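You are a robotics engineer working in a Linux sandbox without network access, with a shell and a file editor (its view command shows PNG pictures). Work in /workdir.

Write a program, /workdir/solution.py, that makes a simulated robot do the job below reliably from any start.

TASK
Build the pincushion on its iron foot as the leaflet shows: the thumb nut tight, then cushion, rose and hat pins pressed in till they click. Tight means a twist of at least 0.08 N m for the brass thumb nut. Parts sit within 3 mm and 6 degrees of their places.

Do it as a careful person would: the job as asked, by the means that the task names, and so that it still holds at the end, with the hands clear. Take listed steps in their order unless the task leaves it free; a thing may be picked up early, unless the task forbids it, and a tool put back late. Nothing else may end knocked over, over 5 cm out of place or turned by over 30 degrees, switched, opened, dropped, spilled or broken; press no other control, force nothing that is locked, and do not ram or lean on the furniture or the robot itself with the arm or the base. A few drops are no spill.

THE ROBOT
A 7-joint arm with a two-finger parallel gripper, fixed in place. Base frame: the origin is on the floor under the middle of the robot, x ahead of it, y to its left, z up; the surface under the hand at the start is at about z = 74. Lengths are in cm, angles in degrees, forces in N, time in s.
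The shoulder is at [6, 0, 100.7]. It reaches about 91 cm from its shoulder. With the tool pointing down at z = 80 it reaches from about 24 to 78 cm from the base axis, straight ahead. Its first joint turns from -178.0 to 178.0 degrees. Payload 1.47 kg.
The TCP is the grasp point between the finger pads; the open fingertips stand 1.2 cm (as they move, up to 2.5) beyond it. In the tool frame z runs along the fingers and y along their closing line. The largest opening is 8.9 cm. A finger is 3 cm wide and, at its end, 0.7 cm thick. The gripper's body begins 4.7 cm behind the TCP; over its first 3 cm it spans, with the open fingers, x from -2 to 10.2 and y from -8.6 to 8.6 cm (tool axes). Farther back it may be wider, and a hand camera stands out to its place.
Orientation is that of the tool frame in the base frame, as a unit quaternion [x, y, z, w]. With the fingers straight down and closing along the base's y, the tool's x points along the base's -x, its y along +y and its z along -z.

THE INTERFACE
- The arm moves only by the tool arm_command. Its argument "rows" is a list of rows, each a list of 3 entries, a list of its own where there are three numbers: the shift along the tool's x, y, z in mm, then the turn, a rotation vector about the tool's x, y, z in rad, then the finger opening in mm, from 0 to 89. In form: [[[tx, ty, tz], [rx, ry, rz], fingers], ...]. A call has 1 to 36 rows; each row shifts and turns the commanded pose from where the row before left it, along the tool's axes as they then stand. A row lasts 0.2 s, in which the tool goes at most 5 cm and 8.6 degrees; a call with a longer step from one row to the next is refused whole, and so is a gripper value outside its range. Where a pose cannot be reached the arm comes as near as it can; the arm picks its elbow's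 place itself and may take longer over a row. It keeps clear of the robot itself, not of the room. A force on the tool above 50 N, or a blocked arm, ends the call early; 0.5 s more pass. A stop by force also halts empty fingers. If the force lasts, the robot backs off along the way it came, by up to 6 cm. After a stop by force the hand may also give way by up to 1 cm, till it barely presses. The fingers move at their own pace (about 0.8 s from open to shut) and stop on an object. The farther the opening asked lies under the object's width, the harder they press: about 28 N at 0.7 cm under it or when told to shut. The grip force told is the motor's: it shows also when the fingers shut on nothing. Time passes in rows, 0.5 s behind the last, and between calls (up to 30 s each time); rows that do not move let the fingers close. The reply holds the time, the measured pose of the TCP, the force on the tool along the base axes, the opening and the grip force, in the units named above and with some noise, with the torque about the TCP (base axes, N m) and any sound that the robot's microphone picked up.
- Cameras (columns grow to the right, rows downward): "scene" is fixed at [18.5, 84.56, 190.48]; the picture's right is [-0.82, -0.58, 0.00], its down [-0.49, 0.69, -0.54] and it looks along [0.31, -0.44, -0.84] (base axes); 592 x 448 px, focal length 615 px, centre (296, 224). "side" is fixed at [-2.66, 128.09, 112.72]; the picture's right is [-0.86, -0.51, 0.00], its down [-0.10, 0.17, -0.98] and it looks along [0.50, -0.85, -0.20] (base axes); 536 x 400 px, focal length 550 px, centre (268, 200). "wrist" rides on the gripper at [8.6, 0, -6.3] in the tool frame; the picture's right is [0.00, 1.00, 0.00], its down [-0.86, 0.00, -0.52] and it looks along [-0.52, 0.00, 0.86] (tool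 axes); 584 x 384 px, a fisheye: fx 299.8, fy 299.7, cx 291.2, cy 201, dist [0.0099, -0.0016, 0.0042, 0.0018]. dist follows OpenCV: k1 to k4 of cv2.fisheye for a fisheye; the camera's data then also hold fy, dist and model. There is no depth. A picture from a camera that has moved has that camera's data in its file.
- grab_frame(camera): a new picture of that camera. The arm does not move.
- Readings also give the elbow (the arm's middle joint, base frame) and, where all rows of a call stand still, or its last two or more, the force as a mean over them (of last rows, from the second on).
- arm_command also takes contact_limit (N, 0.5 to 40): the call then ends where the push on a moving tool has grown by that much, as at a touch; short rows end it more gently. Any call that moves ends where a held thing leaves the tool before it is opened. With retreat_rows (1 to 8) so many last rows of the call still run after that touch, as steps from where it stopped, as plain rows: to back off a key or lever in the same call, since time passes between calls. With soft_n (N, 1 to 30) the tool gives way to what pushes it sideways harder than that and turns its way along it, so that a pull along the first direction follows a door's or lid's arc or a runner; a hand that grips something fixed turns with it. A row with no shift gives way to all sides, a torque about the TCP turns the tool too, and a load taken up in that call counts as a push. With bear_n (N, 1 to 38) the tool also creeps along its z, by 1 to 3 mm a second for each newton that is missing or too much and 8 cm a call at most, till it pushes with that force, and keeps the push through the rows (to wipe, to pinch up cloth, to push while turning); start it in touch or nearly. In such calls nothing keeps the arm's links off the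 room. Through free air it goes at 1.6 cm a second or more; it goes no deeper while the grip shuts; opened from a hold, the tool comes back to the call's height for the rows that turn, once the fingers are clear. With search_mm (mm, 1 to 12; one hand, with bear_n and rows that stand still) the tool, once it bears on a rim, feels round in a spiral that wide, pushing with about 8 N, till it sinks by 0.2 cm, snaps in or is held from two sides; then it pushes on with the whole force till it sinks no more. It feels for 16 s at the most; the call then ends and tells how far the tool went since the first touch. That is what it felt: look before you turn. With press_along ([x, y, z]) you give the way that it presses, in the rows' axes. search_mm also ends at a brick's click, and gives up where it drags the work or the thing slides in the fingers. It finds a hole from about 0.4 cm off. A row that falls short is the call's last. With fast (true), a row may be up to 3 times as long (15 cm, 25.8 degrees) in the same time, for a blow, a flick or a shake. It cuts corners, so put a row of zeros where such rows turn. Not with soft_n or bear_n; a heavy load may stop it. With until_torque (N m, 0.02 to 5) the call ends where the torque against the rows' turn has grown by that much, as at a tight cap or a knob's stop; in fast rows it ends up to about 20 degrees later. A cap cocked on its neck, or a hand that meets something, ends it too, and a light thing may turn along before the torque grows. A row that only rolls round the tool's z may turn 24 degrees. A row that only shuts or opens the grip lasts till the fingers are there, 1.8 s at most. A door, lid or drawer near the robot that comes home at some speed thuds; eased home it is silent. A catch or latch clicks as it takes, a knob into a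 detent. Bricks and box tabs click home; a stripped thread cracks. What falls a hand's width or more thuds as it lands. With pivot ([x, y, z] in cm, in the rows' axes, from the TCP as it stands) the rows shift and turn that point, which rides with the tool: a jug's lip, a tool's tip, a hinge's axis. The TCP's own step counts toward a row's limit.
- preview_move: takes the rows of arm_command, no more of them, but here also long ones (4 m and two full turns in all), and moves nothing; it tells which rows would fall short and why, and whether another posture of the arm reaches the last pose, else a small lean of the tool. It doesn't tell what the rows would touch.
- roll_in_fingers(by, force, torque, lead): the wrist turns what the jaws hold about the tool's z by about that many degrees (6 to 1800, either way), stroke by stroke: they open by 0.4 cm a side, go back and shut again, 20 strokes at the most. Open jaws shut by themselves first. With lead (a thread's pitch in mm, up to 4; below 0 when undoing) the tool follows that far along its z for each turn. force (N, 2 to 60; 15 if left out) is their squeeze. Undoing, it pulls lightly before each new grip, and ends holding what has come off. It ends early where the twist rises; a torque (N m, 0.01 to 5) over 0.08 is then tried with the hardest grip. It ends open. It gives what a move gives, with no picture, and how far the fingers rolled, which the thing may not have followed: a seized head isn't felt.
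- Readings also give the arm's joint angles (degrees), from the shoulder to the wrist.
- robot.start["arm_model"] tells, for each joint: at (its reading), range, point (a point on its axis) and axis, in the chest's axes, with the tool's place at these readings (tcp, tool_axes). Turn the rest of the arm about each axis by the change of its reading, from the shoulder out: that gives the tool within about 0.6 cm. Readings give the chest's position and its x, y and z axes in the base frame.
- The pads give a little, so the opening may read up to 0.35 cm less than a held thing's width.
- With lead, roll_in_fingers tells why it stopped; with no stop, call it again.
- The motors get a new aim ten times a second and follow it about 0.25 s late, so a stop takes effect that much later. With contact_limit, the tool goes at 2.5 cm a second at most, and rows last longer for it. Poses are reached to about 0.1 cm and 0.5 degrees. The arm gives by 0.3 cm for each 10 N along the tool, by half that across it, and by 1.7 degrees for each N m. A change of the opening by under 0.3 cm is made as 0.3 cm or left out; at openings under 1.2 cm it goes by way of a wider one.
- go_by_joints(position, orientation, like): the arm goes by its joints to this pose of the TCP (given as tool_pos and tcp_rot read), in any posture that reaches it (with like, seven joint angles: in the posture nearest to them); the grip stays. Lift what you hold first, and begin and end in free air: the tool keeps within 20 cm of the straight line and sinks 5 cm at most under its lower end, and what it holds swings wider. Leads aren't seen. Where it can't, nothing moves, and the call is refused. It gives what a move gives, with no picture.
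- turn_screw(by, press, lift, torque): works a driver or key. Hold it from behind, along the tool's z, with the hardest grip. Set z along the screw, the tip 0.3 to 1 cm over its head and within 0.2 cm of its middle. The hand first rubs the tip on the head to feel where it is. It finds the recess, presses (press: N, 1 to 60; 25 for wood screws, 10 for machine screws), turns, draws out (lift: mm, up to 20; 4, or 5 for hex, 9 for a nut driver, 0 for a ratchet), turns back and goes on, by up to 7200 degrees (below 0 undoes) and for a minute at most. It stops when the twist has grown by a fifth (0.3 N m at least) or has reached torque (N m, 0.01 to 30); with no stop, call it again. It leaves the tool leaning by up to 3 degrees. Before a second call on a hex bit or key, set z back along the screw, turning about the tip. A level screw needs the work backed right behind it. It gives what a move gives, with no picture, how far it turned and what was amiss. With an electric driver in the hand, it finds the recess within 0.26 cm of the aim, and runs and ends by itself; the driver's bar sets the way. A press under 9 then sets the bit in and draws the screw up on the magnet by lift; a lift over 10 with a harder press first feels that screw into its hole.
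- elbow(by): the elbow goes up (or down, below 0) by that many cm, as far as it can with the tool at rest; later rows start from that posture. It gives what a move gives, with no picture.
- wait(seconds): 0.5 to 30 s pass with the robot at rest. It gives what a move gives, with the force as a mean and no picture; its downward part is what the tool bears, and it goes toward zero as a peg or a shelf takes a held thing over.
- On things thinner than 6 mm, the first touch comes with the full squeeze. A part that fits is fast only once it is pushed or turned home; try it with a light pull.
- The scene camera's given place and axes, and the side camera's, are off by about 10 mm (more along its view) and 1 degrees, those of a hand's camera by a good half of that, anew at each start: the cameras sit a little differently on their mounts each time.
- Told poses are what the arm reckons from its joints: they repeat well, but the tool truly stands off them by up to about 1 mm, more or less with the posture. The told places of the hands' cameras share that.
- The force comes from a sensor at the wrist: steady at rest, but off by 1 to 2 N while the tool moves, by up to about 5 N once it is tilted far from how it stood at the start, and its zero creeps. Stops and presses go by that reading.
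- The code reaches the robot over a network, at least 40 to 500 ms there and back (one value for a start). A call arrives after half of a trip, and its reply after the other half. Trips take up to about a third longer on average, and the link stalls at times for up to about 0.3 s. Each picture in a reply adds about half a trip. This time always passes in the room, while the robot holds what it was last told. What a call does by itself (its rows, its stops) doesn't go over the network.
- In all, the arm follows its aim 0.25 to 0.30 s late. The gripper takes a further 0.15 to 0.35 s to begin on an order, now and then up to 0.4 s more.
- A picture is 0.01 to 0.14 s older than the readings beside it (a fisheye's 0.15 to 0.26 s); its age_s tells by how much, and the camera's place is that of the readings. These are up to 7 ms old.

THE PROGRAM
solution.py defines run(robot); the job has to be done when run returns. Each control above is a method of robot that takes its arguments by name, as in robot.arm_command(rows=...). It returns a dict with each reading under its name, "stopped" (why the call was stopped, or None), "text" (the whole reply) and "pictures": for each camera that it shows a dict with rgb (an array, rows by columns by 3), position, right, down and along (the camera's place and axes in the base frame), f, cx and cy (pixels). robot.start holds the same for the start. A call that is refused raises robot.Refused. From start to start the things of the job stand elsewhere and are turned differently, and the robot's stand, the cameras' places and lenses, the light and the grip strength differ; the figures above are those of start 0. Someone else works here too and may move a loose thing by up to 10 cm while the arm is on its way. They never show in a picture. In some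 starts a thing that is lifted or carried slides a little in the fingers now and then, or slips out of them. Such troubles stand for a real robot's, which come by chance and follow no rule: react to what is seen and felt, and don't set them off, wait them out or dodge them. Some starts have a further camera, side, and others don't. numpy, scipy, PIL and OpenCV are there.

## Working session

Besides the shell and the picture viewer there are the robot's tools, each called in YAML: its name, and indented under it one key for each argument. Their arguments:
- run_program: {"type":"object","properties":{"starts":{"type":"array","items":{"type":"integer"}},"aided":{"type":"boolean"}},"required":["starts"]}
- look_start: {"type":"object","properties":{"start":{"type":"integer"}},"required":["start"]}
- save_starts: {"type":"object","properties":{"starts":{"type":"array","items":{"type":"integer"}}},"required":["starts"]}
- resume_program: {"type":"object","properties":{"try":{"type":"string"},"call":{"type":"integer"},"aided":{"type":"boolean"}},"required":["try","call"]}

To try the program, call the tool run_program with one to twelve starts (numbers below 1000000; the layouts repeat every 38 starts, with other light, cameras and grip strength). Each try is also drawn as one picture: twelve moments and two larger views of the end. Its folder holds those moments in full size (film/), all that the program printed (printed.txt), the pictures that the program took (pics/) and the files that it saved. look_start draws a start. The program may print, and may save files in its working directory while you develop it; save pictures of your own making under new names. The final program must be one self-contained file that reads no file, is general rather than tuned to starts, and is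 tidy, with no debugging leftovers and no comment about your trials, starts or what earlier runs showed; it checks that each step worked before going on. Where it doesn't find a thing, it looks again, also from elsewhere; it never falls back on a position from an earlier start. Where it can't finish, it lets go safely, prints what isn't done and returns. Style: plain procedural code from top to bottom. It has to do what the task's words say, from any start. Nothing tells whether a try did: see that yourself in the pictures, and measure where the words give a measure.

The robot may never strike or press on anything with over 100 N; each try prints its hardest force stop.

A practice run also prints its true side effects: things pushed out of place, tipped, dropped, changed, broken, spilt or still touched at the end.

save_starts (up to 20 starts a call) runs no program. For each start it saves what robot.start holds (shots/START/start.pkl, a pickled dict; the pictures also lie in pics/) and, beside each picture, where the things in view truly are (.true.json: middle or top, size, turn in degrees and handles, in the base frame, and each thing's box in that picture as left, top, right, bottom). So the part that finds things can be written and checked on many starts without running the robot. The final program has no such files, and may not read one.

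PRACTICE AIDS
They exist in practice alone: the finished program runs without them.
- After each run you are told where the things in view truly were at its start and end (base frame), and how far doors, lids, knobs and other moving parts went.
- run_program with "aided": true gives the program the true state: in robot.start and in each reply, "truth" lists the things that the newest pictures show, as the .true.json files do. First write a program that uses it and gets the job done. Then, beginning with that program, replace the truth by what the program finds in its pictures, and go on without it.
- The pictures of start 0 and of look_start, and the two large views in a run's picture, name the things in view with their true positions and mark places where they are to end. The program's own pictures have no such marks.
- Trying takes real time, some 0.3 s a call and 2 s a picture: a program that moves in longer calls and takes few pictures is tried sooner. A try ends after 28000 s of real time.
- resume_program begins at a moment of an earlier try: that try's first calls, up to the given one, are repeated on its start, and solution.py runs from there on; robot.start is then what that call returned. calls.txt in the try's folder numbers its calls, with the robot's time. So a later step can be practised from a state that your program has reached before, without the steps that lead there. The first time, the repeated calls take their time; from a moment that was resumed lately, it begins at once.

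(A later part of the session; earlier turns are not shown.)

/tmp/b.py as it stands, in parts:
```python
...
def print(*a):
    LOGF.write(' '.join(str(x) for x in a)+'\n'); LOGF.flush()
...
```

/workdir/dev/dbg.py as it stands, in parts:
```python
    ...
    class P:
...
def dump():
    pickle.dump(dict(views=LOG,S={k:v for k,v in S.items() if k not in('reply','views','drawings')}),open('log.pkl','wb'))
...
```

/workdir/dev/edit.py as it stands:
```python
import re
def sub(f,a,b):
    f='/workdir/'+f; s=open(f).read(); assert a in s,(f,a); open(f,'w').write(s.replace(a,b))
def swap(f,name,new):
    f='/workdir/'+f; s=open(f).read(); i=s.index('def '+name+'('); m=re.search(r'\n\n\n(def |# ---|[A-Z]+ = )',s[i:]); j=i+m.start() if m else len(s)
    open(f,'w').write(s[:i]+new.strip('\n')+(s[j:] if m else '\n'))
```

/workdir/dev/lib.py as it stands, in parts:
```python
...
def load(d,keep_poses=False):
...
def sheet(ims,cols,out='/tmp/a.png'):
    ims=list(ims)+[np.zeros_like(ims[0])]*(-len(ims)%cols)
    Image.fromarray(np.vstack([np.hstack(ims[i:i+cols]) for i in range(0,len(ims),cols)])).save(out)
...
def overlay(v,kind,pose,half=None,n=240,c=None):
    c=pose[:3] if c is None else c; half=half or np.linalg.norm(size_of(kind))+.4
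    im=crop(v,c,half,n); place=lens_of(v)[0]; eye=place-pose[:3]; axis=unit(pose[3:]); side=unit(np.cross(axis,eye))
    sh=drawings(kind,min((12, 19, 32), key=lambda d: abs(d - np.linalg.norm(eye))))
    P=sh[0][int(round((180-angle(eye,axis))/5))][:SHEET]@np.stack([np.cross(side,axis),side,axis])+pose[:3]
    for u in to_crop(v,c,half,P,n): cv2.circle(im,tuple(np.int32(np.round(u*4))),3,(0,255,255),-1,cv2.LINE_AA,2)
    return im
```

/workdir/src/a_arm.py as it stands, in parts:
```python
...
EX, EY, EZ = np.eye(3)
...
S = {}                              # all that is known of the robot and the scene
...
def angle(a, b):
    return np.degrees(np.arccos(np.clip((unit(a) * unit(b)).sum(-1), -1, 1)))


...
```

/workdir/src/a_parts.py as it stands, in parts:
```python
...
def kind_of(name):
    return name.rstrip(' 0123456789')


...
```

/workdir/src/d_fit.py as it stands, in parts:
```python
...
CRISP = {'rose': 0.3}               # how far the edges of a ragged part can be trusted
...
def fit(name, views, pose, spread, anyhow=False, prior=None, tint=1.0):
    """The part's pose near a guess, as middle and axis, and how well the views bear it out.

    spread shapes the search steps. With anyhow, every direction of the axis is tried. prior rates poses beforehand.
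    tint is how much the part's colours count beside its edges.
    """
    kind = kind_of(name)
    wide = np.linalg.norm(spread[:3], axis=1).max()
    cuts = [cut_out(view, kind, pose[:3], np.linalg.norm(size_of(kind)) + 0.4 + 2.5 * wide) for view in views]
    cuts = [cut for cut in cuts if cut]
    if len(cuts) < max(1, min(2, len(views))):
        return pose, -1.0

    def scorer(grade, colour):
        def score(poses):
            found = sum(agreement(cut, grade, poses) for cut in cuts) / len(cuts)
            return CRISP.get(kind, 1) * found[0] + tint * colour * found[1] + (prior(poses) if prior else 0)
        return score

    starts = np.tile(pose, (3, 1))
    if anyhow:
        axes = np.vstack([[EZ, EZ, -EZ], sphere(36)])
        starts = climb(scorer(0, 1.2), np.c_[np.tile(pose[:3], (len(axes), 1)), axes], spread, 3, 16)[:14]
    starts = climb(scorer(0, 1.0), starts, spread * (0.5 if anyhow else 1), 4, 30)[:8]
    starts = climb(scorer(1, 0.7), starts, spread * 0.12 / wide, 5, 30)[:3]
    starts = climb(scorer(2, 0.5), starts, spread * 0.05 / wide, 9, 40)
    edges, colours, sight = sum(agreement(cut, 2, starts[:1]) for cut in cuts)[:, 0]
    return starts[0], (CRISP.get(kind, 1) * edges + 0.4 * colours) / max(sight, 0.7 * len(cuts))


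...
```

```bash
cd /workdir && cat dev/evalgrip.py dev/showgrip.py; grep -h "< see_grip" runs/01[89]_*/dbg.txt | awk '{print $5}' | sort -n | uniq -c | awk '{printf "%s:%s ", $2,$1}'; echo; grep -B2 "< see_grip.* 0.00 grip" runs/01[89]_*/dbg.txt | grep "fit \[" | cut -c1-170 | awk '!s[$1 $3]++'
```

```text
exec(open('/workdir/dev/lib.py').read())
from multiprocessing import Pool
cv2.setNumThreads(1)
TN={'lace bobbin':'lace bobbin','pearl collar':'pearl collar','green bobbin':'green ribbon bobbin','tart tin':'tart tin','thumb nut':'brass thumb nut','cushion':'velvet cushion','rose':'ivory paper rose','hat pin':'pearl hat pin'}
def one(name,v,pose,tint,k):
    p,R=v['p'],v['R']
    spread=np.pad(R.T*[[0.2],[0.05],[0.2]],(0,3)); spread[3,3:]=np.cross(R[:,1],pose[3:])*0.1
    def prior(x): return -k*(np.linalg.norm(x[:,:3]-pose[:3],axis=1)+angle(x[:,3:],pose[3:])/25)
    return fit(name,[v],pose,spread,prior=prior,tint=tint)
def job(d):
    V=load(d); out=[]; seen=set()
    for f in S['fits']:
        if f['tag'].startswith('see_grip') and f['name'] not in seen:
            seen.add(f['name']); v=V[f['views'][0]]; name=f['name']; R=v['R']
            t=min([t for t in v['truth'] if t['name']==TN[kind_of(name)]],key=lambda t:np.linalg.norm(t['centre']-f['start'][:3]))
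            line=f"{d[9:]:8}{name[:6]:7} true{(t['centre']-f['start'][:3])@R}"
            for tint,k in eval(sys.argv[1]):
                line+=' |'
                for off in (0,-0.5):
                    g,s=one(name,v,f['start']+np.r_[0,0,-off,0,0,0],tint,k)
                    e=(g[:3]-f['start'][:3])@R
                    line+=f" {e[0]:5.2f} {e[2]:5.2f} {angle(g[3:],f['start'][3:]):2.0f}"+(f" s{s:.2f};" if not off else '')
            out.append(line)
    return '\n'.join(out)
if __name__=='__main__':
    with Pool(2) as P:
        for r in P.map(job,sys.argv[2:]): print(r)
exec(open('/workdir/dev/lib.py').read())
ims=[]
for d in sys.argv[2:]:
    V=load(d); seen=set()
    for f in S['fits']:
        if f['tag'].startswith('see_grip') and f['name'] not in seen and any(k in f['name'] for k in sys.argv[1].split(',')):
            seen.add(f['name']); v=V[f['views'][0]]
            im=v['rgb'][110:384,150:440].copy(); im=np.clip(im*(235/np.percentile(im,99.5)),0,255).astype(np.uint8)
            ims.append(im)
sheet(ims,4)
0.00:23 0.01:7 0.02:14 0.03:15 0.04:16 0.05:24 0.06:32 0.07:23 0.08:15 0.09:19 0.10:13 0.11:22 0.12:18 0.13:14 0.14:12 0.15:18 0.16:14 0.17:22 0.18:10 0.19:14 0.20:6 0.21:12 0.22:7 0.23:12 0.24:4 0.25:2 0.26:3 0.27:4 0.28:4 0.29:9 0.30:4 0.31:4 0.32:1 0.33:1 0.34:2 0.35:1 0.37:2 0.39:1 0.41:2 0.43:2 0.46:1 
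runs/018_start0/dbg.txt-      fit [38] shift [ 0.18 -0.05 -0.07] turn 14.3 support 0.16 / 0.4 before: err [-0.18  0.09 -0.13] 
runs/018_start0/dbg.txt-      fit [97] shift [ 0. -0. -0.] turn 0.1 support 0.25 / 0.12 before: err [-0.19  0.18 -0.1 ] 
runs/018_start18/dbg.txt-      fit [25] shift [-0.05 -0.   -0.04] turn 1.0 support 0.45 / 0.4 before: err [ 0.06  0.04 -0.02] 
runs/018_start18/dbg.txt-        fit [83] shift [-0.03 -0.01  0.02] turn 2.2 support 0.17 / 0.12 before: err [ 0.17  0.06 -0.03] 
runs/018_start34/dbg.txt-      fit [78] shift [-0.1   0.07 -0.03] turn 1.8 support 0.20 / 0.4 before: err [ 0.1  -0.04 -0.12] 
runs/018_start36/dbg.txt-      fit [98] shift [-0.04 -0.11 -0.04] turn 0.0 support 0.12 / 0.19 before: err [ 0.05  0.11 -0.08] 
runs/018_start7/dbg.txt-      fit [97] shift [-0. -0. -0.] turn 0.0 support 0.30 / 0.12 before: err [ 0.   -0.22 -0.03] 
runs/018_start9/dbg.txt-      fit [97] shift [-0.07 -0.07 -0.05] turn 0.3 support 0.15 / 0.19 before: err [-0.29  0.1  -0.19] 
runs/019_start1/dbg.txt-        fit [149] shift [-0.06 -0.04 -0.16] turn 2.8 support -0.02 / 0.19 before: err [0.07 0.01 0.1 ] tru
runs/019_start1/dbg.txt-      fit [150] shift [-0.02 -0.06 -0.08] turn 2.9 support -0.05 / 0.19 before: err [ 0.09 -0.02  0.03] 
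runs/019_start10/dbg.txt-      fit [102] shift [ 0.    0.   -0.01] turn 0.1 support 0.29 / 0.12 before: err [-0.23  0.03 -0.04] 
runs/019_start11/dbg.txt-        fit [96] shift [ 0.   -0.   -0.01] turn 0.0 support 0.21 / 0.12 before: err [0.13 0.09 0.06] tru
runs/019_start20/dbg.txt-      fit [90] shift [ 0. -0. -0.] turn 0.6 support 0.27 / 0.12 before: err [0.05 0.08 0.08] tru
runs/019_start22/dbg.txt-        fit [60] shift [-0.17 -0.08 -0.05] turn 2.7 support 0.22 / 0.4 before: err [ 0.07  0.05 -0.06] 
runs/019_start28/dbg.txt-        fit [87] shift [-0. -0. -0.] turn 0.3 support 0.23 / 0.12 before: err [ 0.18  0.03 -0.01] 
runs/019_start28/dbg.txt-      fit [101] shift [-0.03  0.02  0.02] turn 1.5 support 0.15 / 0.19 before: err [-0.07 -0.03 -0.28] 
runs/019_start28/dbg.txt-        fit [110] shift [-0.19 -0.01 -0.05] turn 0.1 support 0.05 / 0.19 before: err [ 0.23  0.08 -0.04] 
runs/019_start28/dbg.txt-      fit [111] shift [-0.32 -0.06 -0.18] turn 0.0 support 0.07 / 0.19 before: err [ 0.24  0.08 -0.03] 
runs/019_start3/dbg.txt-      fit [108] shift [-0.06 -0.07 -0.05] turn 0.7 support 0.10 / 0.19 before: err [-0.16  0.04 -0.29] 
runs/019_start34/dbg.txt-      fit [143] shift [-0.1   0.1  -0.07] turn 2.5 support 0.14 / 0.19 before: err [-0.03 -0.18 -0.08] 
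runs/019_start6/dbg.txt-        fit [107] shift [-0.33 -0.17  0.72] turn 10.5 support -0.15 / 0.19 before: err [-0.1   0.02  1.41] 
runs/019_start6/dbg.txt-        fit [108] shift [-0.33 -0.24  0.24] turn 2.9 support -0.17 / 0.19 before: err [-0.41  0.1   1.46] 
runs/019_start6/dbg.txt-      fit [109] shift [-0.37 -0.26  0.19] turn 0.3 support -0.17 / 0.19 before: err [-0.23  0.08  1.48] 
```

```bash
cd /workdir && cat > /tmp/t8.py <<'E'
exec(open('/workdir/dev/lib.py').read())
ims=[]
for d,n in [('019_start6',97),('019_start6',107),('019_start1',149),('019_start28',110),('019_start3',108),('019_start34',143),('018_start0',38),('019_start22',60)]:
    V=load('/workdir/runs/'+d); f=[f for f in S['fits'] if f['views']==[n]][0]; v=V[n]
    c=f['start'][:3]; ims.append(overlay(v,kind_of(f['name']),f['start'],half=3.8,n=400,c=c))
sheet(ims,4)
E
python3 /tmp/t8.py
```

```text
(no output)
```

View /tmp/a.png

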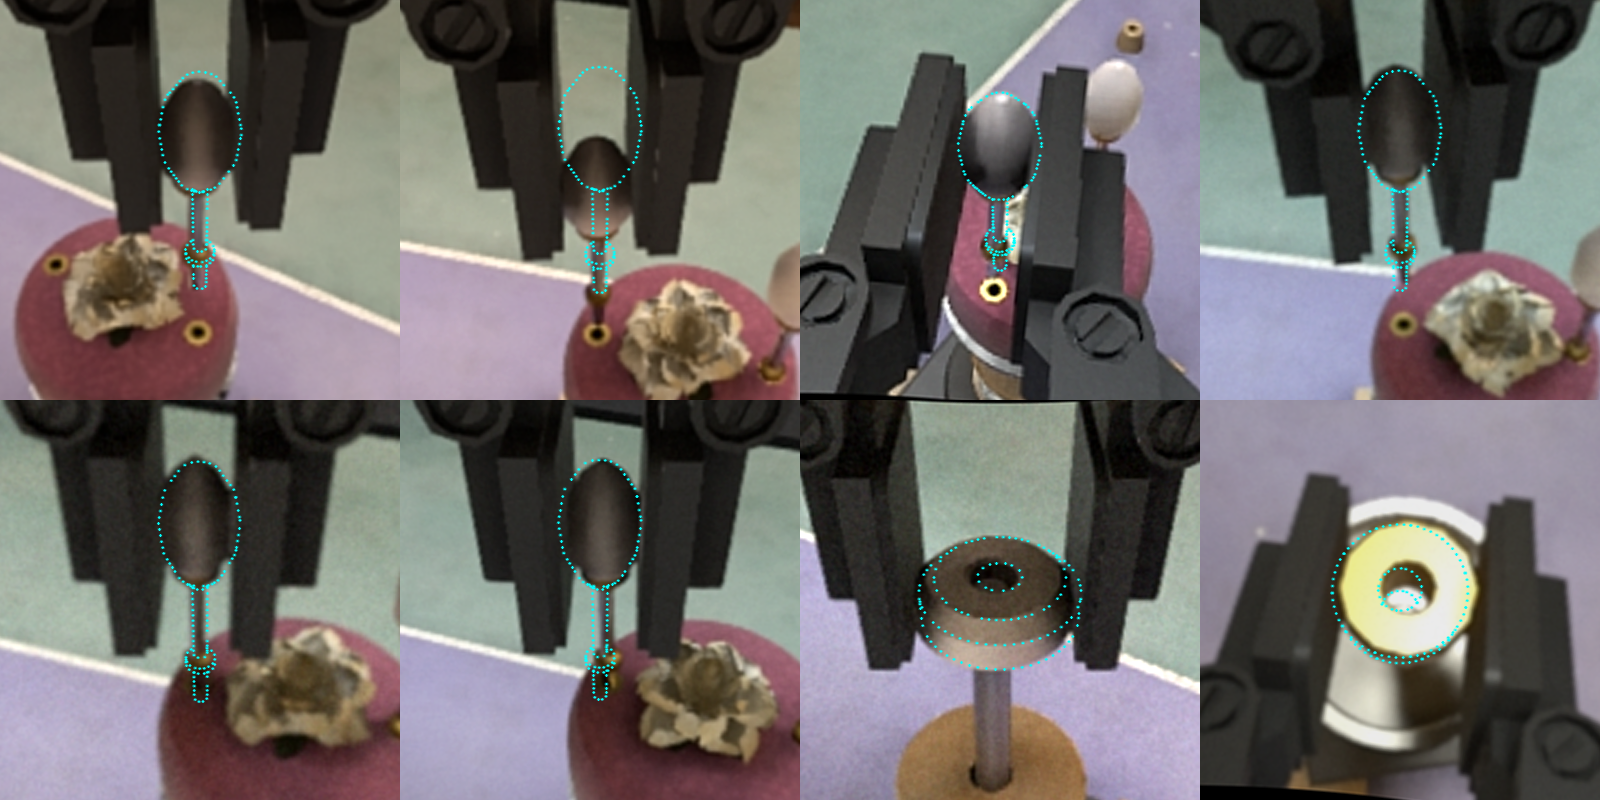

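```bash
cd /workdir && python3 - <<'E'
exec(open('dev/edit.py').read())
sub('src/d_fit.py',"return starts[0], (CRISP.get(kind, 1) * edges + 0.4 * colours) / max(sight, 0.7 * len(cuts))","return starts[0], (CRISP.get(kind, 1) * edges + 0.4 * tint * colours) / max(sight, 0.7 * len(cuts))")
E
cat > dev/evalgrip.py <<'E'
exec(open('/workdir/dev/lib.py').read())
from multiprocessing import Pool
cv2.setNumThreads(1)
TN={'lace bobbin':'lace bobbin','pearl collar':'pearl collar','green bobbin':'green ribbon bobbin','tart tin':'tart tin','thumb nut':'brass thumb nut','cushion':'velvet cushion','rose':'ivory paper rose','hat pin':'pearl hat pin'}
def grip_in(name, view, known, KS=0.05):
    R = view['R']
    def prior(poses):
        slide = np.clip(known[2] - poses[:, 2], 0, 2)
        shift = np.linalg.norm(poses[:, :3] + slide[:, None] * EZ - known[:3], axis=1)
        return -KS * slide - 0.12 * (shift + angle(poses[:, 3:], known[3:]) / 30)
    tint = 0.6 if name == 'rose' else 0.2
    spread = np.pad(R.T * [[0.25], [0.05], [0.25]], (0, 3))
    spread[3, 3:] = 0.12 * np.cross(R[:, 1], known[3:])
    fits = [fit(name, [view], known - slide * np.r_[EZ, 0, 0, 0], spread, False, prior, tint) for slide in (0, 0.7, 1.4)]
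    pose, support = max(fits, key=lambda found: found[1] + prior(found[0][None])[0])
    if angle(pose[3:], known[3:]) < (15 if name == 'rose' else 3):
        spread[3] = 0
        pose, support = fit(name, [view], np.r_[pose[:3], known[3:]], 0.4 * spread, False, prior, tint)
    return pose,support
def job(d):
    V=load(d); out=[]; seen=set(); cnt={}
    for f in S['fits']:
        if f['tag'].startswith('see_grip') and f['views'][0] not in seen:
            seen.add(f['views'][0]); v=V[f['views'][0]]; name=f['name']; R=v['R']; cnt[name]=cnt.get(name,0)+1
            if cnt[name]>2: continue
            c=[t for t in v['truth'] or [] if t['name']==TN[kind_of(name)]]
            if not c: continue
            t=min(c,key=lambda t:np.linalg.norm(t['centre']-f['start'][:3])); row=[]
            for off in (0,1.0):
                g,s=grip_in(name,v,f['start']+np.r_[0,0,off,0,0,0])
                e=g[:3]-t['centre']; row+=[np.linalg.norm(e[:2]),e[2],angle(g[3:],f['start'][3:]),s]
            e=f['start'][:3]-t['centre']
            out.append((d[5:],f['views'][0],name,np.array([np.linalg.norm(e[:2]),e[2]]+row)))
    return out
if __name__=='__main__':
    with Pool(2) as P: A=sum(P.map(job,sorted(x for a in sys.argv[1:] for x in glob.glob(a))),[])
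    pickle.dump(A,open('/tmp/grip.pkl','wb'))
    for k in TN:
        X=np.array([a[3] for a in A if kind_of(a[2])==k]); q=lambda i:np.percentile(np.abs(X[:,i]),[50,90,100])
        print(f'{k:13}',len(X),'before',q(0),q(1),'after',q(2),q(3),q(4).round(),'sup',np.percentile(X[:,5],[0,10,50]),'| slid',q(6),q(7),q(8).round())
    for a in A:
        if a[3][2]>.35 or abs(a[3][3])>.45 or a[3][4]>5: print(*a)
E
time python3 dev/evalgrip.py 'runs/01[89]_*'
```

```text
lace bobbin   46 before [0.18 0.28 0.39] [0.06 0.13 0.22] after [0.12 0.17 0.24] [0.07 0.12 0.26] [0. 2. 4.] sup [0.31 0.42 0.52] | slid [0.12 0.17 0.24] [0.07 0.12 0.28] [0. 2. 4.]
pearl collar  46 before [0.2  0.32 0.44] [0.08 0.14 0.18] after [0.13 0.22 0.28] [0.1  0.17 0.21] [0. 0. 0.] sup [0.29 0.34 0.42] | slid [0.13 0.21 0.28] [0.09 0.16 0.21] [0. 0. 0.]
green bobbin  46 before [0.17 0.28 0.4 ] [0.06 0.14 0.28] after [0.12 0.19 0.24] [0.07 0.15 0.29] [0. 0. 5.] sup [0.44 0.45 0.51] | slid [0.11 0.19 0.23] [0.07 0.15 0.29] [0. 0. 4.]
tart tin      46 before [0.18 0.32 0.4 ] [0.05 0.12 0.16] after [0.11 0.19 0.24] [0.03 0.08 0.14] [0. 0. 0.] sup [0.43 0.51 0.56] | slid [0.11 0.19 0.24] [0.03 0.08 0.14] [0. 0. 0.]
thumb nut     46 before [0.17 0.28 0.39] [0.06 0.16 0.21] after [0.11 0.19 0.36] [0.06 0.12 0.18] [0. 3. 5.] sup [0.32 0.45 0.48] | slid [0.11 0.21 0.38] [0.06 0.14 0.67] [0. 4. 5.]
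cushion       46 before [0.18 0.33 0.39] [0.04 0.12 0.19] after [0.12 0.2  0.27] [0.04 0.09 0.2 ] [0. 0. 0.] sup [0.3  0.36 0.45] | slid [0.13 0.21 0.27] [0.04 0.09 0.2 ] [0. 0. 0.]
rose          46 before [0.22 0.35 0.5 ] [0.07 0.17 0.31] after [0.16 0.34 0.5 ] [0.09 0.19 0.33] [0. 0. 0.] sup [0.08 0.11 0.14] | slid [0.19 0.35 0.5 ] [0.12 0.28 0.89] [0. 0. 0.]
hat pin       88 before [0.22 0.34 0.45] [0.1  0.24 1.46] after [0.15 0.3  0.35] [0.18 0.3  0.42] [0. 0. 6.] sup [0.1  0.21 0.3 ] | slid [0.15 0.3  0.56] [0.18 0.3  2.45] [ 0.  0. 11.]
018_start2 54 thumb nut [ 0.17 -0.21  0.36  0.09  4.9   0.55  0.38  0.1   4.93  0.55]
018_start21 83 rose [0.37 0.07 0.35 0.1  0.   0.12 0.37 0.17 0.   0.12]
018_start21 84 rose [ 0.34  0.01  0.37 -0.01  0.    0.16  0.36 -0.01  0.    0.16]
018_start34 106 rose [ 0.35  0.31  0.35 -0.01  0.    0.17  0.35 -0.02  0.    0.17]
018_start5 84 rose [0.37 0.2  0.37 0.11 0.   0.08 0.37 0.11 0.   0.08]
019_start27 106 rose [ 0.5  -0.06  0.5  -0.12  0.    0.15  0.5  -0.12  0.    0.15]
019_start6 108 hat pin 2 [ 0.42  1.46  0.35 -0.42  5.75  0.16  0.35  2.45 10.84  0.05]
real	2m35.699s
user	4m41.129s
sys	0m3.143s
```

```bash
cd /workdir && wc -l src/*.py dev/*.py && cat src/g_job.py
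```

```text
   138 src/a_arm.py
    82 src/a_parts.py
   171 src/b_cam.py
   155 src/c_room.py
   242 src/d_fit.py
   123 src/d_locate.py
    67 src/e_survey.py
   165 src/f_grasp.py
   329 src/g_job.py
     1 dev/armm.py
    92 dev/base.py
    38 dev/brief.py
    70 dev/cal0.py
    19 dev/carve.py
    23 dev/collect.py
    35 dev/collect2.py
    29 dev/dbg.py
    51 dev/dry.py
     6 dev/edit.py
    10 dev/evalboard.py
    25 dev/evalfit.py
    42 dev/evalgrip.py
    18 dev/evalloc.py
    23 dev/evalm.py
    24 dev/evalplan.py
    25 dev/evalrose.py
    11 dev/kin.py
    53 dev/lib.py
    12 dev/mont.py
    14 dev/pick0.py
    31 dev/refine.py
    20 dev/rose1.py
    10 dev/showgrip.py
    62 dev/tail.py
    22 dev/tones.py
  2238 total


# ---------------------------------------------------------------- handling the parts

def hold(name, grip):
    """Note the part in the hand: its middle and axis in the tool frame."""
    radius, half = size_of(name)
    rim = radius * turn(grip[1], np.arange(0, 360, 30.0)) @ across(grip[1])
    points = np.vstack([grip[0] + end * grip[1] + np.vstack([rim, 0 * EZ]) for end in (-half, 0, half)])
    S.update(held=name, grip=grip, load=np.c_[points, np.zeros(len(points))])
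    S['poses'].pop(name, None)


def holds(name):
    return abs(S['width'] - width_of(name)) < 0.45


def close_on(robot, name):
    """Shut the fingers; True if they stop at the part's width."""
    set_fingers(robot, width_of(name) - (0.9 if name == 'rose' else 1.35))
    send(robot, rest_rows(2))
    return holds(name)


def let_go(robot):
    """Open the fingers a little and draw the hand back."""
    R = S['R']
    if S['held'] and holds(S['held']):
        S['poses'][S['held']] = S['p'] + R @ S['grip'][0], R @ S['grip'][1]
    S.update(held=None, load=np.zeros((0, 4)))
    set_fingers(robot, max(S['opening'], S['width'] + 0.9))
    move(robot, S['p'] - 1.0 * R[:, 2] + 0.3 * EZ, R, step=0.5)
    move(robot, S['p'] + 5 * unit(EZ - R[:, 2]), R, step=1.5)


def pick_up(robot, name, grip, p, R, opening):
    """Take a loose part by the planned grasp and lift it; True if it is in the hand."""
    set_fingers(robot, opening)
    if not travel(robot, p - 4 * R[:, 2], R):
        return False
    known = np.concatenate(S['poses'][name])
    pose, support = fit(name, [look(robot)], known, np.diag([0.15, 0.15, 0, 0, 0, 0]))
    shift = (pose - known)[:3]
    if not is_there(name, 1.2 * support) or np.linalg.norm(shift) > 0.6:
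        return False
    p = p + 0.5 * shift
    if move(robot, p - 0.8 * R[:, 2], R, step=0.5, contact_limit=3):
        move(robot, p, R, step=0.2, rest=2, contact_limit=3)
    if np.linalg.norm(S['p'] - p) < 0.25 and close_on(robot, name):
        hold(name, grip)
        if move(robot, p + 1.5 * EZ, R, step=0.4):
            move(robot, p + 4 * EZ, R, step=1.2)
        if holds(name):
            return True
    S['opening'] = opening
    let_go(robot)
    return False


def see_grip(robot, name):
    """Measure how the part sits in the fingers; gives by how much it has shifted or tipped there, in cm at its rim."""
    view = look(robot)
    p, R = view['p'], view['R']
    known = np.r_[p + R @ S['grip'][0], R @ S['grip'][1]]

    def change(poses):
        return np.linalg.norm(poses[..., :3] - known[:3], axis=-1) + angle(poses[..., 3:], known[3:]) / 30

    spread = np.pad(R.T * [[0.25], [0.05], [0.25]], (0, 3))
    spread[3, 3:] = 0.12 * np.cross(R[:, 1], known[3:])
    pose, support = fit(name, [view], known, spread, False, lambda poses: -0.12 * change(poses), 0.2)
    if angle(pose[3:], known[3:]) < (15 if name == 'rose' else 3):
        spread[3] = 0
        pose, support = fit(name, [view], np.r_[pose[:3], known[3:]], 0.4 * spread, False, lambda poses: -0.12 * change(poses), 0.2)
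    if not is_there(name, 1.5 * support):
        return 0.0
    hold(name, ((pose[:3] - p) @ R * [1, 0, 1], unit(pose[3:] @ R * [1, 0, 1])))
    return change(pose)


def line_up(robot, name, lean=None):
    """Bring the held part over its place, or with a lean over a free spot, and check the grip there.

    Gives the tool pose at which to let it go; None if there is none or the part is lost.
    """
    rim, release, _ = SEATS[kind_of(name)]
    for looks in range(5):
        pose = mounting_pose(name, S['grip']) if lean is None else put_down_pose(name, S['grip'], lean)
        if not pose or not holds(name):
            break
        over = pose[0] + (rim - release + 1.8 if lean is None else 3) * EZ
        if looks and np.linalg.norm(S['p'] - over) < 1 and angle(S['R'].T, pose[1].T).max() < 5:
            return pose
        if travel(robot, over, pose[1]):
            see_grip(robot, name)
    return None


def put_down(robot, name, lean):
    """Set the held part down on a free spot, at this lean if that can be done."""
    for lean in (lean,) + LEANS:
        pose = holds(name) and line_up(robot, name, lean)
        if pose:
            if move(robot, pose[0] + 0.7 * EZ, pose[1], step=0.4, contact_limit=3):
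                move(robot, pose[0] - 0.5 * EZ, pose[1], step=0.08, contact_limit=1.5)
            break
    else:
        if holds(name):
            move(robot, S['p'] * [1, 1, 0] + TABLE * EZ, step=0.3, contact_limit=3)
    let_go(robot)


# ---------------------------------------------------------------- putting a part on the stack

def spiral(pitch, reach):
    """Level offsets that cover a disc evenly, the nearest first."""
    i, j = grid(np.arange(-8, 9), np.arange(-8, 9))
    offsets = pitch * np.stack([i + j / 2, j * 0.75 ** 0.5, 0 * i], 1)
    size = np.linalg.norm(offsets, axis=1)
    order = np.argsort(size + 1e-3 * np.arctan2(offsets[:, 1], offsets[:, 0]))
    return offsets[order[size[order] <= reach]]


def poke(robot, rim, R, depth):
    """Go down gently from just over this tool position; gives how far under it the tool gets."""
    lift = [(S['p'] * [1, 1, 0] + (rim[2] + 0.4) * EZ, R)] * int(S['p'][2] < rim[2] + 0.3)
    send(robot, rows_through(lift + [(rim + 0.4 * EZ, R)], 0.4) + rest_rows(1))
    move(robot, rim - depth * EZ, R, step=0.1, contact_limit=2)
    return rim[2] - S['p'][2]


def feed_in(robot, name, rim, R):
    """Feel with light touches for the spot where the held part sinks past its rim; True once it has.

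    rim is the tool's position at which the part should touch the rim; a first touch beside the hole tells its true height.
    """
    depth = {'thumb nut': 0.5, 'rose': 0.47, 'hat pin': 0.6}.get(kind_of(name), 0.8)
    beside = np.cross(S['eyelets'], EZ) if kind_of(name) == 'hat pin' else R[:, 1]
    lower = poke(robot, rim + S['aim'] + 0.52 * beside, R, 0.9)
    if lower > 0.75:
        return False
    for offset in spiral(0.15, 0.7 if name == 'rose' else 0.5):
        if not holds(name):
            break
        if poke(robot, rim + S['aim'] + offset - lower * EZ, R, depth) > depth - 0.17 and holds(name):
            if name != 'rose':
                S['aim'] = 0.3 * S['aim'] + 0.7 * (S['p'] - rim) * [1, 1, 0]
            return True
    return False


def slide_down(robot, name, height, R):
    """Guide the held part down till the tool is at this height, working it free where it catches."""
    line = S['p'] * [1, 1, 0]
    for offset in spiral(0.07, 0.2):
        goals = [(line + offset + max(min(S['p'][2], z), height - 0.3) * EZ, R) for z in (np.inf, height + 0.6)]
        if send(robot, rows_through(goals, 0.3), contact_limit=4, soft_n=1.5):
            move(robot, S['p'] * [1, 1, 0] + (height - 0.3) * EZ, S['R'], step=0.1, contact_limit=3)
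        if not holds(name) or S['p'][2] < height + 0.25:
            return
        move(robot, S['p'] + 0.25 * EZ, R, step=0.25)


def press(robot, name):
    """Push straight down, harder step by step, till the part clicks; then ease off."""
    down = (-EZ @ S['R']).tolist()
    for force in (16, 22, 26, 30, 35) if name == 'cushion' else (6, 9, 12, 16, 20, 25):
        if not S['clicks']:
            send(robot, rest_rows(8), bear_n=force, press_along=down, soft_n=1.2)
    send(robot, rest_rows(8), bear_n=1, press_along=down, soft_n=1.2)


def mount(robot, name):
    """Bring the held part to its place and let it go there, or else set it down again; False if it was set down."""
    rim, release, _ = SEATS[kind_of(name)]
    for _ in range(3):
        pose = line_up(robot, name)
        if not pose:
            break
        p, R = pose
        if feed_in(robot, name, p + (rim - release) * EZ, R) and see_grip(robot, name) < 0.7:
            if kind_of(name) == 'hat pin':
                press(robot, name)
            elif name not in ('thumb nut', 'rose'):
                slide_down(robot, name, p[2], R)
            if S['clicks'] or kind_of(name) != 'hat pin':
                let_go(robot)
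                return True
        move(robot, S['p'] * [1, 1, 0] + (p[2] + rim - release + 1.8) * EZ, R, step=0.4)
    lost = not holds(name)
    put_down(robot, name, 0)
    return lost


# ---------------------------------------------------------------- making a part fast

def see_on_stack(robot, name):
    """Look for the part in or over its place; gives its middle (None if it isn't there) and the pictures."""
    seat, highest = seat_of(name), seat_of(name, 0)
    set_fingers(robot, WIDE)
    S['poses'][name] = seat, EZ
    views = look_round(robot, seat, [14, 17, 20], [35, 50, 65], 3)
    for height in np.arange(0, highest[2] - seat[2], 0.7):
        pose, support = fit(name, views, np.r_[seat + height * EZ, EZ], np.diag([0.2, 0.2, 0.25, 0, 0, 0]))
        if is_there(name, 1.2 * support) and np.linalg.norm((pose[:3] - seat)[:2]) < 0.6 and pose[2] > seat[2] - 0.35:
            S['poses'][name] = pose[:3], EZ
            return pose[:3], views
    del S['poses'][name]
    return None, views


def reach_down(robot, name, tips, width):
    """Go straight down over the stack till the fingertips are at this point or touch; gives the pose aimed at."""
    p, R = poses_for(name, tips, (fingertip(width) * EZ, -EZ))
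    handy = np.abs(inverse(p, R)[0][:, 6]) < 70
    pose = best_pose(p[handy], R[handy], width, [name])
    set_fingers(robot, width and width + 1.1)
    if not pose or not travel(robot, pose[0] + 3.5 * EZ, pose[1]):
        return None
    if move(robot, pose[0] + 0.9 * EZ, pose[1], step=0.3, contact_limit=3):
        move(robot, *pose, step=0.1, rest=2, contact_limit=2)
    return pose


def take_from_above(robot, name, middle):
    """Take hold of a part on the stack with the tool on its axis; True if it is in the hand."""
    bite = {'cushion': 2.0, 'pearl collar': 0.9, 'tart tin': 0.7}.get(name, 1.0)
    pose = reach_down(robot, name, middle + (size_of(name)[1] - bite) * EZ, width_of(name))
    if pose and abs(S['p'][2] - pose[0][2]) < 0.25 and close_on(robot, name):
        hold(name, ((middle - S['p']) @ S['R'] * EZ, -EZ))
    return S['held'] == name


def press_from_above(robot, name, middle):
    """Press a part home with the shut fingertips."""
    pose = reach_down(robot, name, middle + (size_of(name)[1] - 0.4) * EZ, 0)
    if pose and S['p'][2] < pose[0][2] + 0.9:
        press(robot, name)
    move(robot, S['p'] + 3 * EZ, step=1)


def screw_down(robot, height):
    """Start the held nut on its thread, run it down and tighten it; True if the twist rose with the tool at this height."""
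    send(robot, [[[0, 0, 0], [0, 0, 0.15], 10 * S['opening']]] * 10, bear_n=4)
    for _ in range(6):
        room = S['p'][2] - height + 0.15
        if room < 0.03 or not close_on(robot, 'thumb nut'):
            break
        reply = note(robot.roll_in_fingers(by=min(360 * room / PITCH, 1800), force=20, torque=TWIST, lead=10 * PITCH))
        S['opening'] = S['width']
        if 'twist' in str(reply['stopped']):
            return abs(S['p'][2] - height) < 0.3
    return False


def secure(robot, name):
    """Look at a part on the stack and do what it still needs, till it is seen to sit right; True once it does."""
    seat, tight = seat_of(name), False
    for _ in range(7):
        middle, views = see_on_stack(robot, name)
        if middle is None:
            return False
        high, skew = middle[2] - seat[2], 0.0
        if name in STEPS[:6]:
            S['rod'] = S['rod'] + (middle - S['rod']) * [1, 1, 0] * (1 if name == 'cushion' else 0.4)
        if name == 'cushion':
            eyelets = find_eyelets(views, middle, EZ)
            if eyelets is None:
                continue
            S['eyelets'] = eyelets * np.sign(eyelets @ S['board axes'][:, 1])
            skew = np.degrees(np.arcsin(S['eyelets'] @ S['board axes'][:, 0]))
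        if name in STEPS[5:] and not S['clicks'] and abs(skew) < 2:
            press_from_above(robot, name, middle)
        elif high < 0.27 and abs(skew) < 2 and (tight or name != 'thumb nut'):
            return True
        elif name in STEPS[6:]:
            S['clicks'] = 0
        else:
            if take_from_above(robot, name, np.r_[S['rod'][:2], middle[2]]):
                if name == 'thumb nut':
                    tight = screw_down(robot, S['p'][2] - high)
                elif high > 0.27:
                    slide_down(robot, name, S['p'][2] - high, S['R'])
                else:
                    move(robot, S['p'], turn(EZ, skew) @ S['R'], rest=3)
            let_go(robot)
    return False


# ---------------------------------------------------------------- the job

def do_step(robot, name):
    """Find a part, take it, mount it and make it fast, again where something goes amiss; True once it sits right."""
    for _ in range(12):
        if not find(robot, name):
            return secure(robot, name)
        S['clicks'] = 0
        plan = plan_grasp(name)
        if not plan or not pick_up(robot, name, *plan[:4]):
            continue
        if plan[4] is not None:
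            put_down(robot, name, plan[4])
        elif mount(robot, name) and secure(robot, name):
            return True
    return False


def withdraw(robot):
    """Set down what is still in the hand and take the hand well clear of the work."""
    if S['held']:
        put_down(robot, S['held'], 0)
    set_fingers(robot, WIDE)
    if not travel(robot, *waiting_pose()):
        move(robot, S['p'] + 8 * EZ, step=1.5)


def run(robot):
    views = begin(robot)
    try:
        if learn_work_place(robot, views):
            for name in STEPS:
                if not do_step(robot, name):
                    break
                S['done'].append(name)
    except robot.Refused as refusal:
        print('The robot refused a call:', refusal)
    withdraw(robot)
    left = [name for name in STEPS if name not in S['done']]
    print('Not done: ' + ', '.join(left) if left else 'The pincushion is built.')
```

```bash
cd /workdir && cat src/a_arm.py src/a_parts.py
```

```text
"""Build the pincushion on its iron foot. Lengths are in cm, angles in degrees."""
from contextlib import suppress

import cv2
import numpy as np
from scipy.spatial.transform import Rotation

EX, EY, EZ = np.eye(3)
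DOWN = np.diag([-1.0, 1.0, -1.0])   # tool axes with the fingers straight down
TABLE = 74.0                        # height of the table top
BOARD = (12.5, 28.0, 1.1)           # half depth, half length and thickness of the project board
ROD = 13.2                          # height of the rod's tip over the board
HOLDERS = ((-5.5, -19.5), (-5.5, -24.3), (-7.0, 21.0))   # the stubs on the board, from its middle
LEAFLET = (21.05, 26.5, 30.0)       # half width, height and lean of the leaflet
WIDE = 8.9                          # largest opening of the fingers

S = {}                              # all that is known of the robot and the scene


# ---------------------------------------------------------------- geometry

def unit(v):
    return v / (np.linalg.norm(v, axis=-1, keepdims=True) + 1e-12)


def turn(axis, degrees):
    """Rotation matrices about the axis, one for each angle."""
    return Rotation.from_rotvec(np.radians(degrees)[..., None] * axis).as_matrix()


def angle(a, b):
    return np.degrees(np.arccos(np.clip((unit(a) * unit(b)).sum(-1), -1, 1)))


def swing(a, b):
    """The smallest rotation that takes direction a to direction b."""
    return turn(unit(np.cross(a, b) + 1e-9 * across(a)), angle(a, b))


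def across(a):
    return unit(np.cross(a, [0.0123, 0.9998, 0.0157]))


def grid(*values):
    return [g.ravel() for g in np.meshgrid(*values, indexing='ij')]


# ---------------------------------------------------------------- the arm

def note(reply):
    S['p'] = np.array(reply['tool_pos'], float)
    S['R'] = Rotation.from_quat(reply['tcp_rot']).as_matrix()
    S['q'] = np.array(reply['joint angles'], float)
    S['width'] = reply['width']
    S['torque'] = np.array(reply['wrist_torque'], float)
    S['clicks'] += 'snap' in str(reply.get('heard', ''))
    return reply


def forward(q):
    """Tool poses, and points and directions of the joint axes, for rows of joint angles."""
    arm = S['arm']
    R, t = np.tile(np.eye(3), (len(q), 1, 1)), np.tile(S['chest'], (len(q), 1))
    points, axes = [], []
    for j in range(7):
        point, axis = np.array(arm['point'][j]), unit(np.array(arm['axis'][j]))
        points.append(R @ point + t)
        axes.append(R @ axis)
        R = R @ turn(axis, q[:, j] - arm['at'][j])
        t = points[-1] - R @ point
    return R @ arm['tcp'] + t, R @ np.transpose(arm['tool_axes']), np.stack(points, 1), np.stack(axes, 1)


def inverse(p, R, margin=8):
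    """Elbow-up joint angles for tool poses, and which of them are in reach by this margin with the forearm clear."""
    p, R = p.reshape(-1, 3), R.reshape(-1, 3, 3)
    low, high = np.transpose(S['arm']['range'])
    wrist = p - 24 * R[:, :, 2] - S['chest'] - S['arm']['point'][0]
    q = np.tile([0.0, 15, 0, 85, 0, 70, 0], (len(p), 1))
    q[:, 0] = np.degrees(np.arctan2(wrist[:, 1], wrist[:, 0]))
    rest = np.swapaxes(forward(q)[1], 1, 2) @ R
    q[:, 6] = np.degrees(np.arctan2(rest[:, 1, 0] - rest[:, 0, 1], rest[:, 0, 0] + rest[:, 1, 1]))
    ease = np.array([1, 1, 0.3, 1, 1, 1, 1])[:, None]
    for _ in range(24):
        p1, R1, points, axes = forward(q)
        error = np.hstack([p - p1, 25 * Rotation.from_matrix(R @ np.swapaxes(R1, 1, 2)).as_rotvec()])
        J = np.concatenate([np.cross(axes, p1[:, None] - points), 25 * axes], 2)
        step = (J * ease) @ np.linalg.solve(np.swapaxes(J, 1, 2) @ (J * ease) + 2 * np.eye(6), error[..., None])
        step = np.degrees(step[..., 0])
        q += step / np.maximum(1, np.abs(step).max(1, keepdims=True) / 25)
        q[:, :6] = np.clip(q[:, :6], low[:6] + 5, high[:6] - 5)
    q[:, 6] = (q[:, 6] + 180) % 360 - 180
    forearm = points[:, 5, None] + np.array([0, 0.25, 0.5])[:, None] * (points[:, 3] - points[:, 5])[:, None]
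    clear = (points[:, 5, 2] > TABLE + 10.5) & (to_things(forearm).min(1) > 8)
    room = np.min([2 * (q[:, 3] - 18), 155 - q[:, 3], q[:, 5] - 8, 176 - np.abs(q[:, 6])], 0)
    return q, (np.linalg.norm(error, axis=1) < 0.05) & (room > margin) & clear


def strain(q):
    """The cost of postures: of a wrist that is turned far, and of an elbow or a wrist that is nearly straight."""
    straight = np.maximum([48, 36] - q[..., [3, 5]], 0)
    return 0.003 * np.abs(q[..., 6]) + 0.006 * np.abs(q[..., 4]) + (straight ** 2).sum(-1) / 500


def rows_through(poses, step):
    """Rows that lead from the present pose through the given ones."""
    rows, p, R = [], S['p'], S['R']
    for p1, R1 in poses:
        spin = Rotation.from_matrix(R.T @ R1).as_rotvec()
        n = int(np.ceil(max(np.linalg.norm(p1 - p) / step, np.degrees(np.linalg.norm(spin)) / 8.3) - 1e-6))
        for i in range(n):
            axes = R @ Rotation.from_rotvec(spin * i / n).as_matrix()
            rows.append([(10 * (p1 - p) @ axes / n).tolist(), (spin / n).tolist(), 10 * S['opening']])
        p, R = p1, R1
    return rows


def rest_rows(n):
    return [[[0, 0, 0], [0, 0, 0], 10 * S['opening']]] * n


def send(robot, rows, **options):
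    """Run the rows; True if nothing stopped them."""
    for i in range(0, len(rows), 36):
        if note(robot.arm_command(rows=rows[i:i + 36], **options))['stopped']:
            return False
    return True


def move(robot, p, R=None, step=3.0, rest=0, **options):
    return send(robot, rows_through([(p, S['R'] if R is None else R)], step) + rest_rows(rest), **options)


def set_fingers(robot, opening):
    S['opening'] = float(np.clip(opening, 0, WIDE))
    send(robot, rest_rows(2))


# ---------------------------------------------------------------- the parts

# Colours of the materials under even light, as lightness, blueness and greenness: their means, then their spreads.
TONES = {
    'lilac': (0, 0.08, -0.105, 0.12, 0.06, 0.02),
    'table': (0.04, 0.02, 0.075, 0.12, 0.06, 0.02),
    'border': (0.25, -0.13, -0.03, 0.2, 0.07, 0.03),
    'paper': (0.25, -0.17, -0.03, 0.28, 0.08, 0.03),
    'black': (-1.35, 0.1, 0.02, 0.35, 0.1, 0.04),
    'any': (-0.3, -0.2, -0.04, 0.6, 0.3, 0.1),
    'wood': (-0.15, -0.52, -0.08, 0.28, 0.12, 0.03),
    'lace': (-0.2, -0.2, -0.04, 0.28, 0.1, 0.025),
    'ribbon': (-0.5, -0.02, 0.08, 0.22, 0.12, 0.04),
    'pearl': (0.2, -0.17, -0.08, 0.22, 0.06, 0.02),
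    'tin': (-0.1, -0.12, -0.04, 0.38, 0.08, 0.02),
    'brass': (-0.45, -0.88, 0.01, 0.35, 0.2, 0.05),
    'velvet': (-0.4, -0.3, -0.37, 0.22, 0.09, 0.07),
    'petal': (0.05, -0.27, -0.02, 0.25, 0.09, 0.02),
    'bud': (-0.4, -0.4, -0.01, 0.25, 0.11, 0.02),
    'stem': (-1.15, -0.05, 0.06, 0.35, 0.15, 0.05),
    'hole': (-1.2, -0.4, -0.05, 0.55, 0.3, 0.07),
}

# Each part as a turned profile: radius, height over its lower end, and the material up to the next point.
PROFILES = {
    'lace bobbin': [(0.41, 0, 'wood'), (2.28, 0.04, 'wood'), (2.3, 0.36, 'wood'), (2.1, 0.38, 'lace'), (2.1, 4.0, 'wood'),
                    (2.3, 4.02, 'wood'), (2.28, 4.34, 'wood'), (0.41, 4.38, 'hole')],
    'pearl collar': [(0.41, 0.03, 'pearl'), (1.21, 0, 'pearl'), (1.51, 0.3, 'pearl'), (1.51, 0.9, 'pearl'),
                     (1.21, 1.2, 'pearl'), (0.41, 1.17, 'hole')],
    'green bobbin': [(0.41, 0, 'wood'), (1.79, 0.05, 'wood'), (1.8, 0.33, 'wood'), (1.6, 0.35, 'ribbon'), (1.6, 2.63, 'wood'),
                     (1.8, 2.65, 'wood'), (1.79, 2.93, 'wood'), (0.41, 2.98, 'hole')],
    'tart tin': [(0.47, 0, 'tin'), (2.8, 0.05, 'tin'), (2.96, 1.2, 'tin'), (2.57, 1.17, 'tin'), (2.54, 0.33, 'tin'),
                 (0.47, 0.28, 'tin')],
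    'thumb nut': [(0.38, 0, 'brass'), (0.78, 0.02, 'brass'), (0.78, 0.92, 'brass'), (1.19, 0.94, 'brass'),
                  (1.19, 2.02, 'brass'), (0.38, 2.06, 'hole')],
    'cushion': [(0.16, 2.3, 'hole'), (1.35, 2.3, 'hole'), (1.35, 0, 'wood'), (2.48, 0.03, 'wood'), (2.5, 0.65, 'velvet'),
                (2.81, 1.2, 'velvet'), (2.93, 2.2, 'velvet'), (2.86, 3.1, 'velvet'), (2.64, 3.77, 'velvet'),
                (0.33, 3.79, 'any'), (0.16, 3.8, 'hole')],
    'rose': [(0, 0, 'stem'), (0.18, 0, 'stem'), (0.18, 0.8, 'stem'), (0.55, 0.87, 'petal stem'), (1.45, 0.98, 'petal bud'),
             (1.45, 1.18, 'petal bud'), (1.35, 1.62, 'petal bud'), (0.5, 1.78, 'bud'), (0.25, 2.1, 'bud'), (0, 2.2, 'bud')],
    'hat pin': [(0, 0, 'tin'), (0.14, 0.1, 'tin'), (0.14, 1.15, 'brass'), (0.3, 1.22, 'brass'), (0.3, 1.38, 'brass'),
                (0.14, 1.52, 'tin'), (0.14, 3.4, 'brass'), (0.42, 3.74, 'pearl'), (0.65, 4.3, 'pearl'), (0.7, 4.85, 'pearl'),
                (0.6, 5.4, 'pearl'), (0.33, 5.84, 'pearl'), (0, 6.02, 'pearl')],
}

# The leaflet's order.
STEPS = ('lace bobbin', 'pearl collar', 'green bobbin', 'tart tin', 'thumb nut', 'cushion', 'rose', 'hat pin 1', 'hat pin 2')
REVERSIBLE = ('lace bobbin', 'pearl collar', 'green bobbin')

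# Width of each part between the pads, heights from its middle at which they may bear, and how far round its rim they do.
GRIPS = {'lace bobbin': (4.45, [2.0], 0), 'pearl collar': (2.9, [0.15], 0), 'green bobbin': (3.52, [1.33], 0),
         'tart tin': (5.82, [0.5, 0.0], 0), 'thumb nut': (2.45, [0.5, 0.1], 0.1), 'cushion': (5.78, [0.3], 0),
         'rose': (3.0, [0.2], 0.45), 'hat pin': (1.35, [1.85], 0)}

# Heights over the board: the rim that a part goes over or into, and its lower end when it is let go and when it is home.
SEATS = {'lace bobbin': (ROD, 3.0, 3.0), 'pearl collar': (ROD, 7.4, 7.4), 'green bobbin': (ROD, 8.6, 8.6),
         'tart tin': (ROD, 11.6, 11.6), 'thumb nut': (ROD, 12.7, 11.97), 'cushion': (14.03, 11.98, 11.9),
         'rose': (15.7, 15.3, 14.8), 'hat pin': (15.7, 14.47, 14.47)}
EYELET = 2.05                       # distance of the pins' holes from the cushion's middle
PITCH = 0.125                       # pitch of the rod's thread
TWIST = 0.15                        # the thumb nut's tightening torque in N m


def kind_of(name):
    return name.rstrip(' 0123456789')


def width_of(name):
    return GRIPS[kind_of(name)][0]


def profile_of(name):
    """Radii and heights from the part's middle."""
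    profile = np.array([point[:2] for point in PROFILES[kind_of(name)]], float)
    return profile - [0, profile[:, 1].max() / 2]


def size_of(name):
    """Radius and half height."""
    return profile_of(name).max(0)
```

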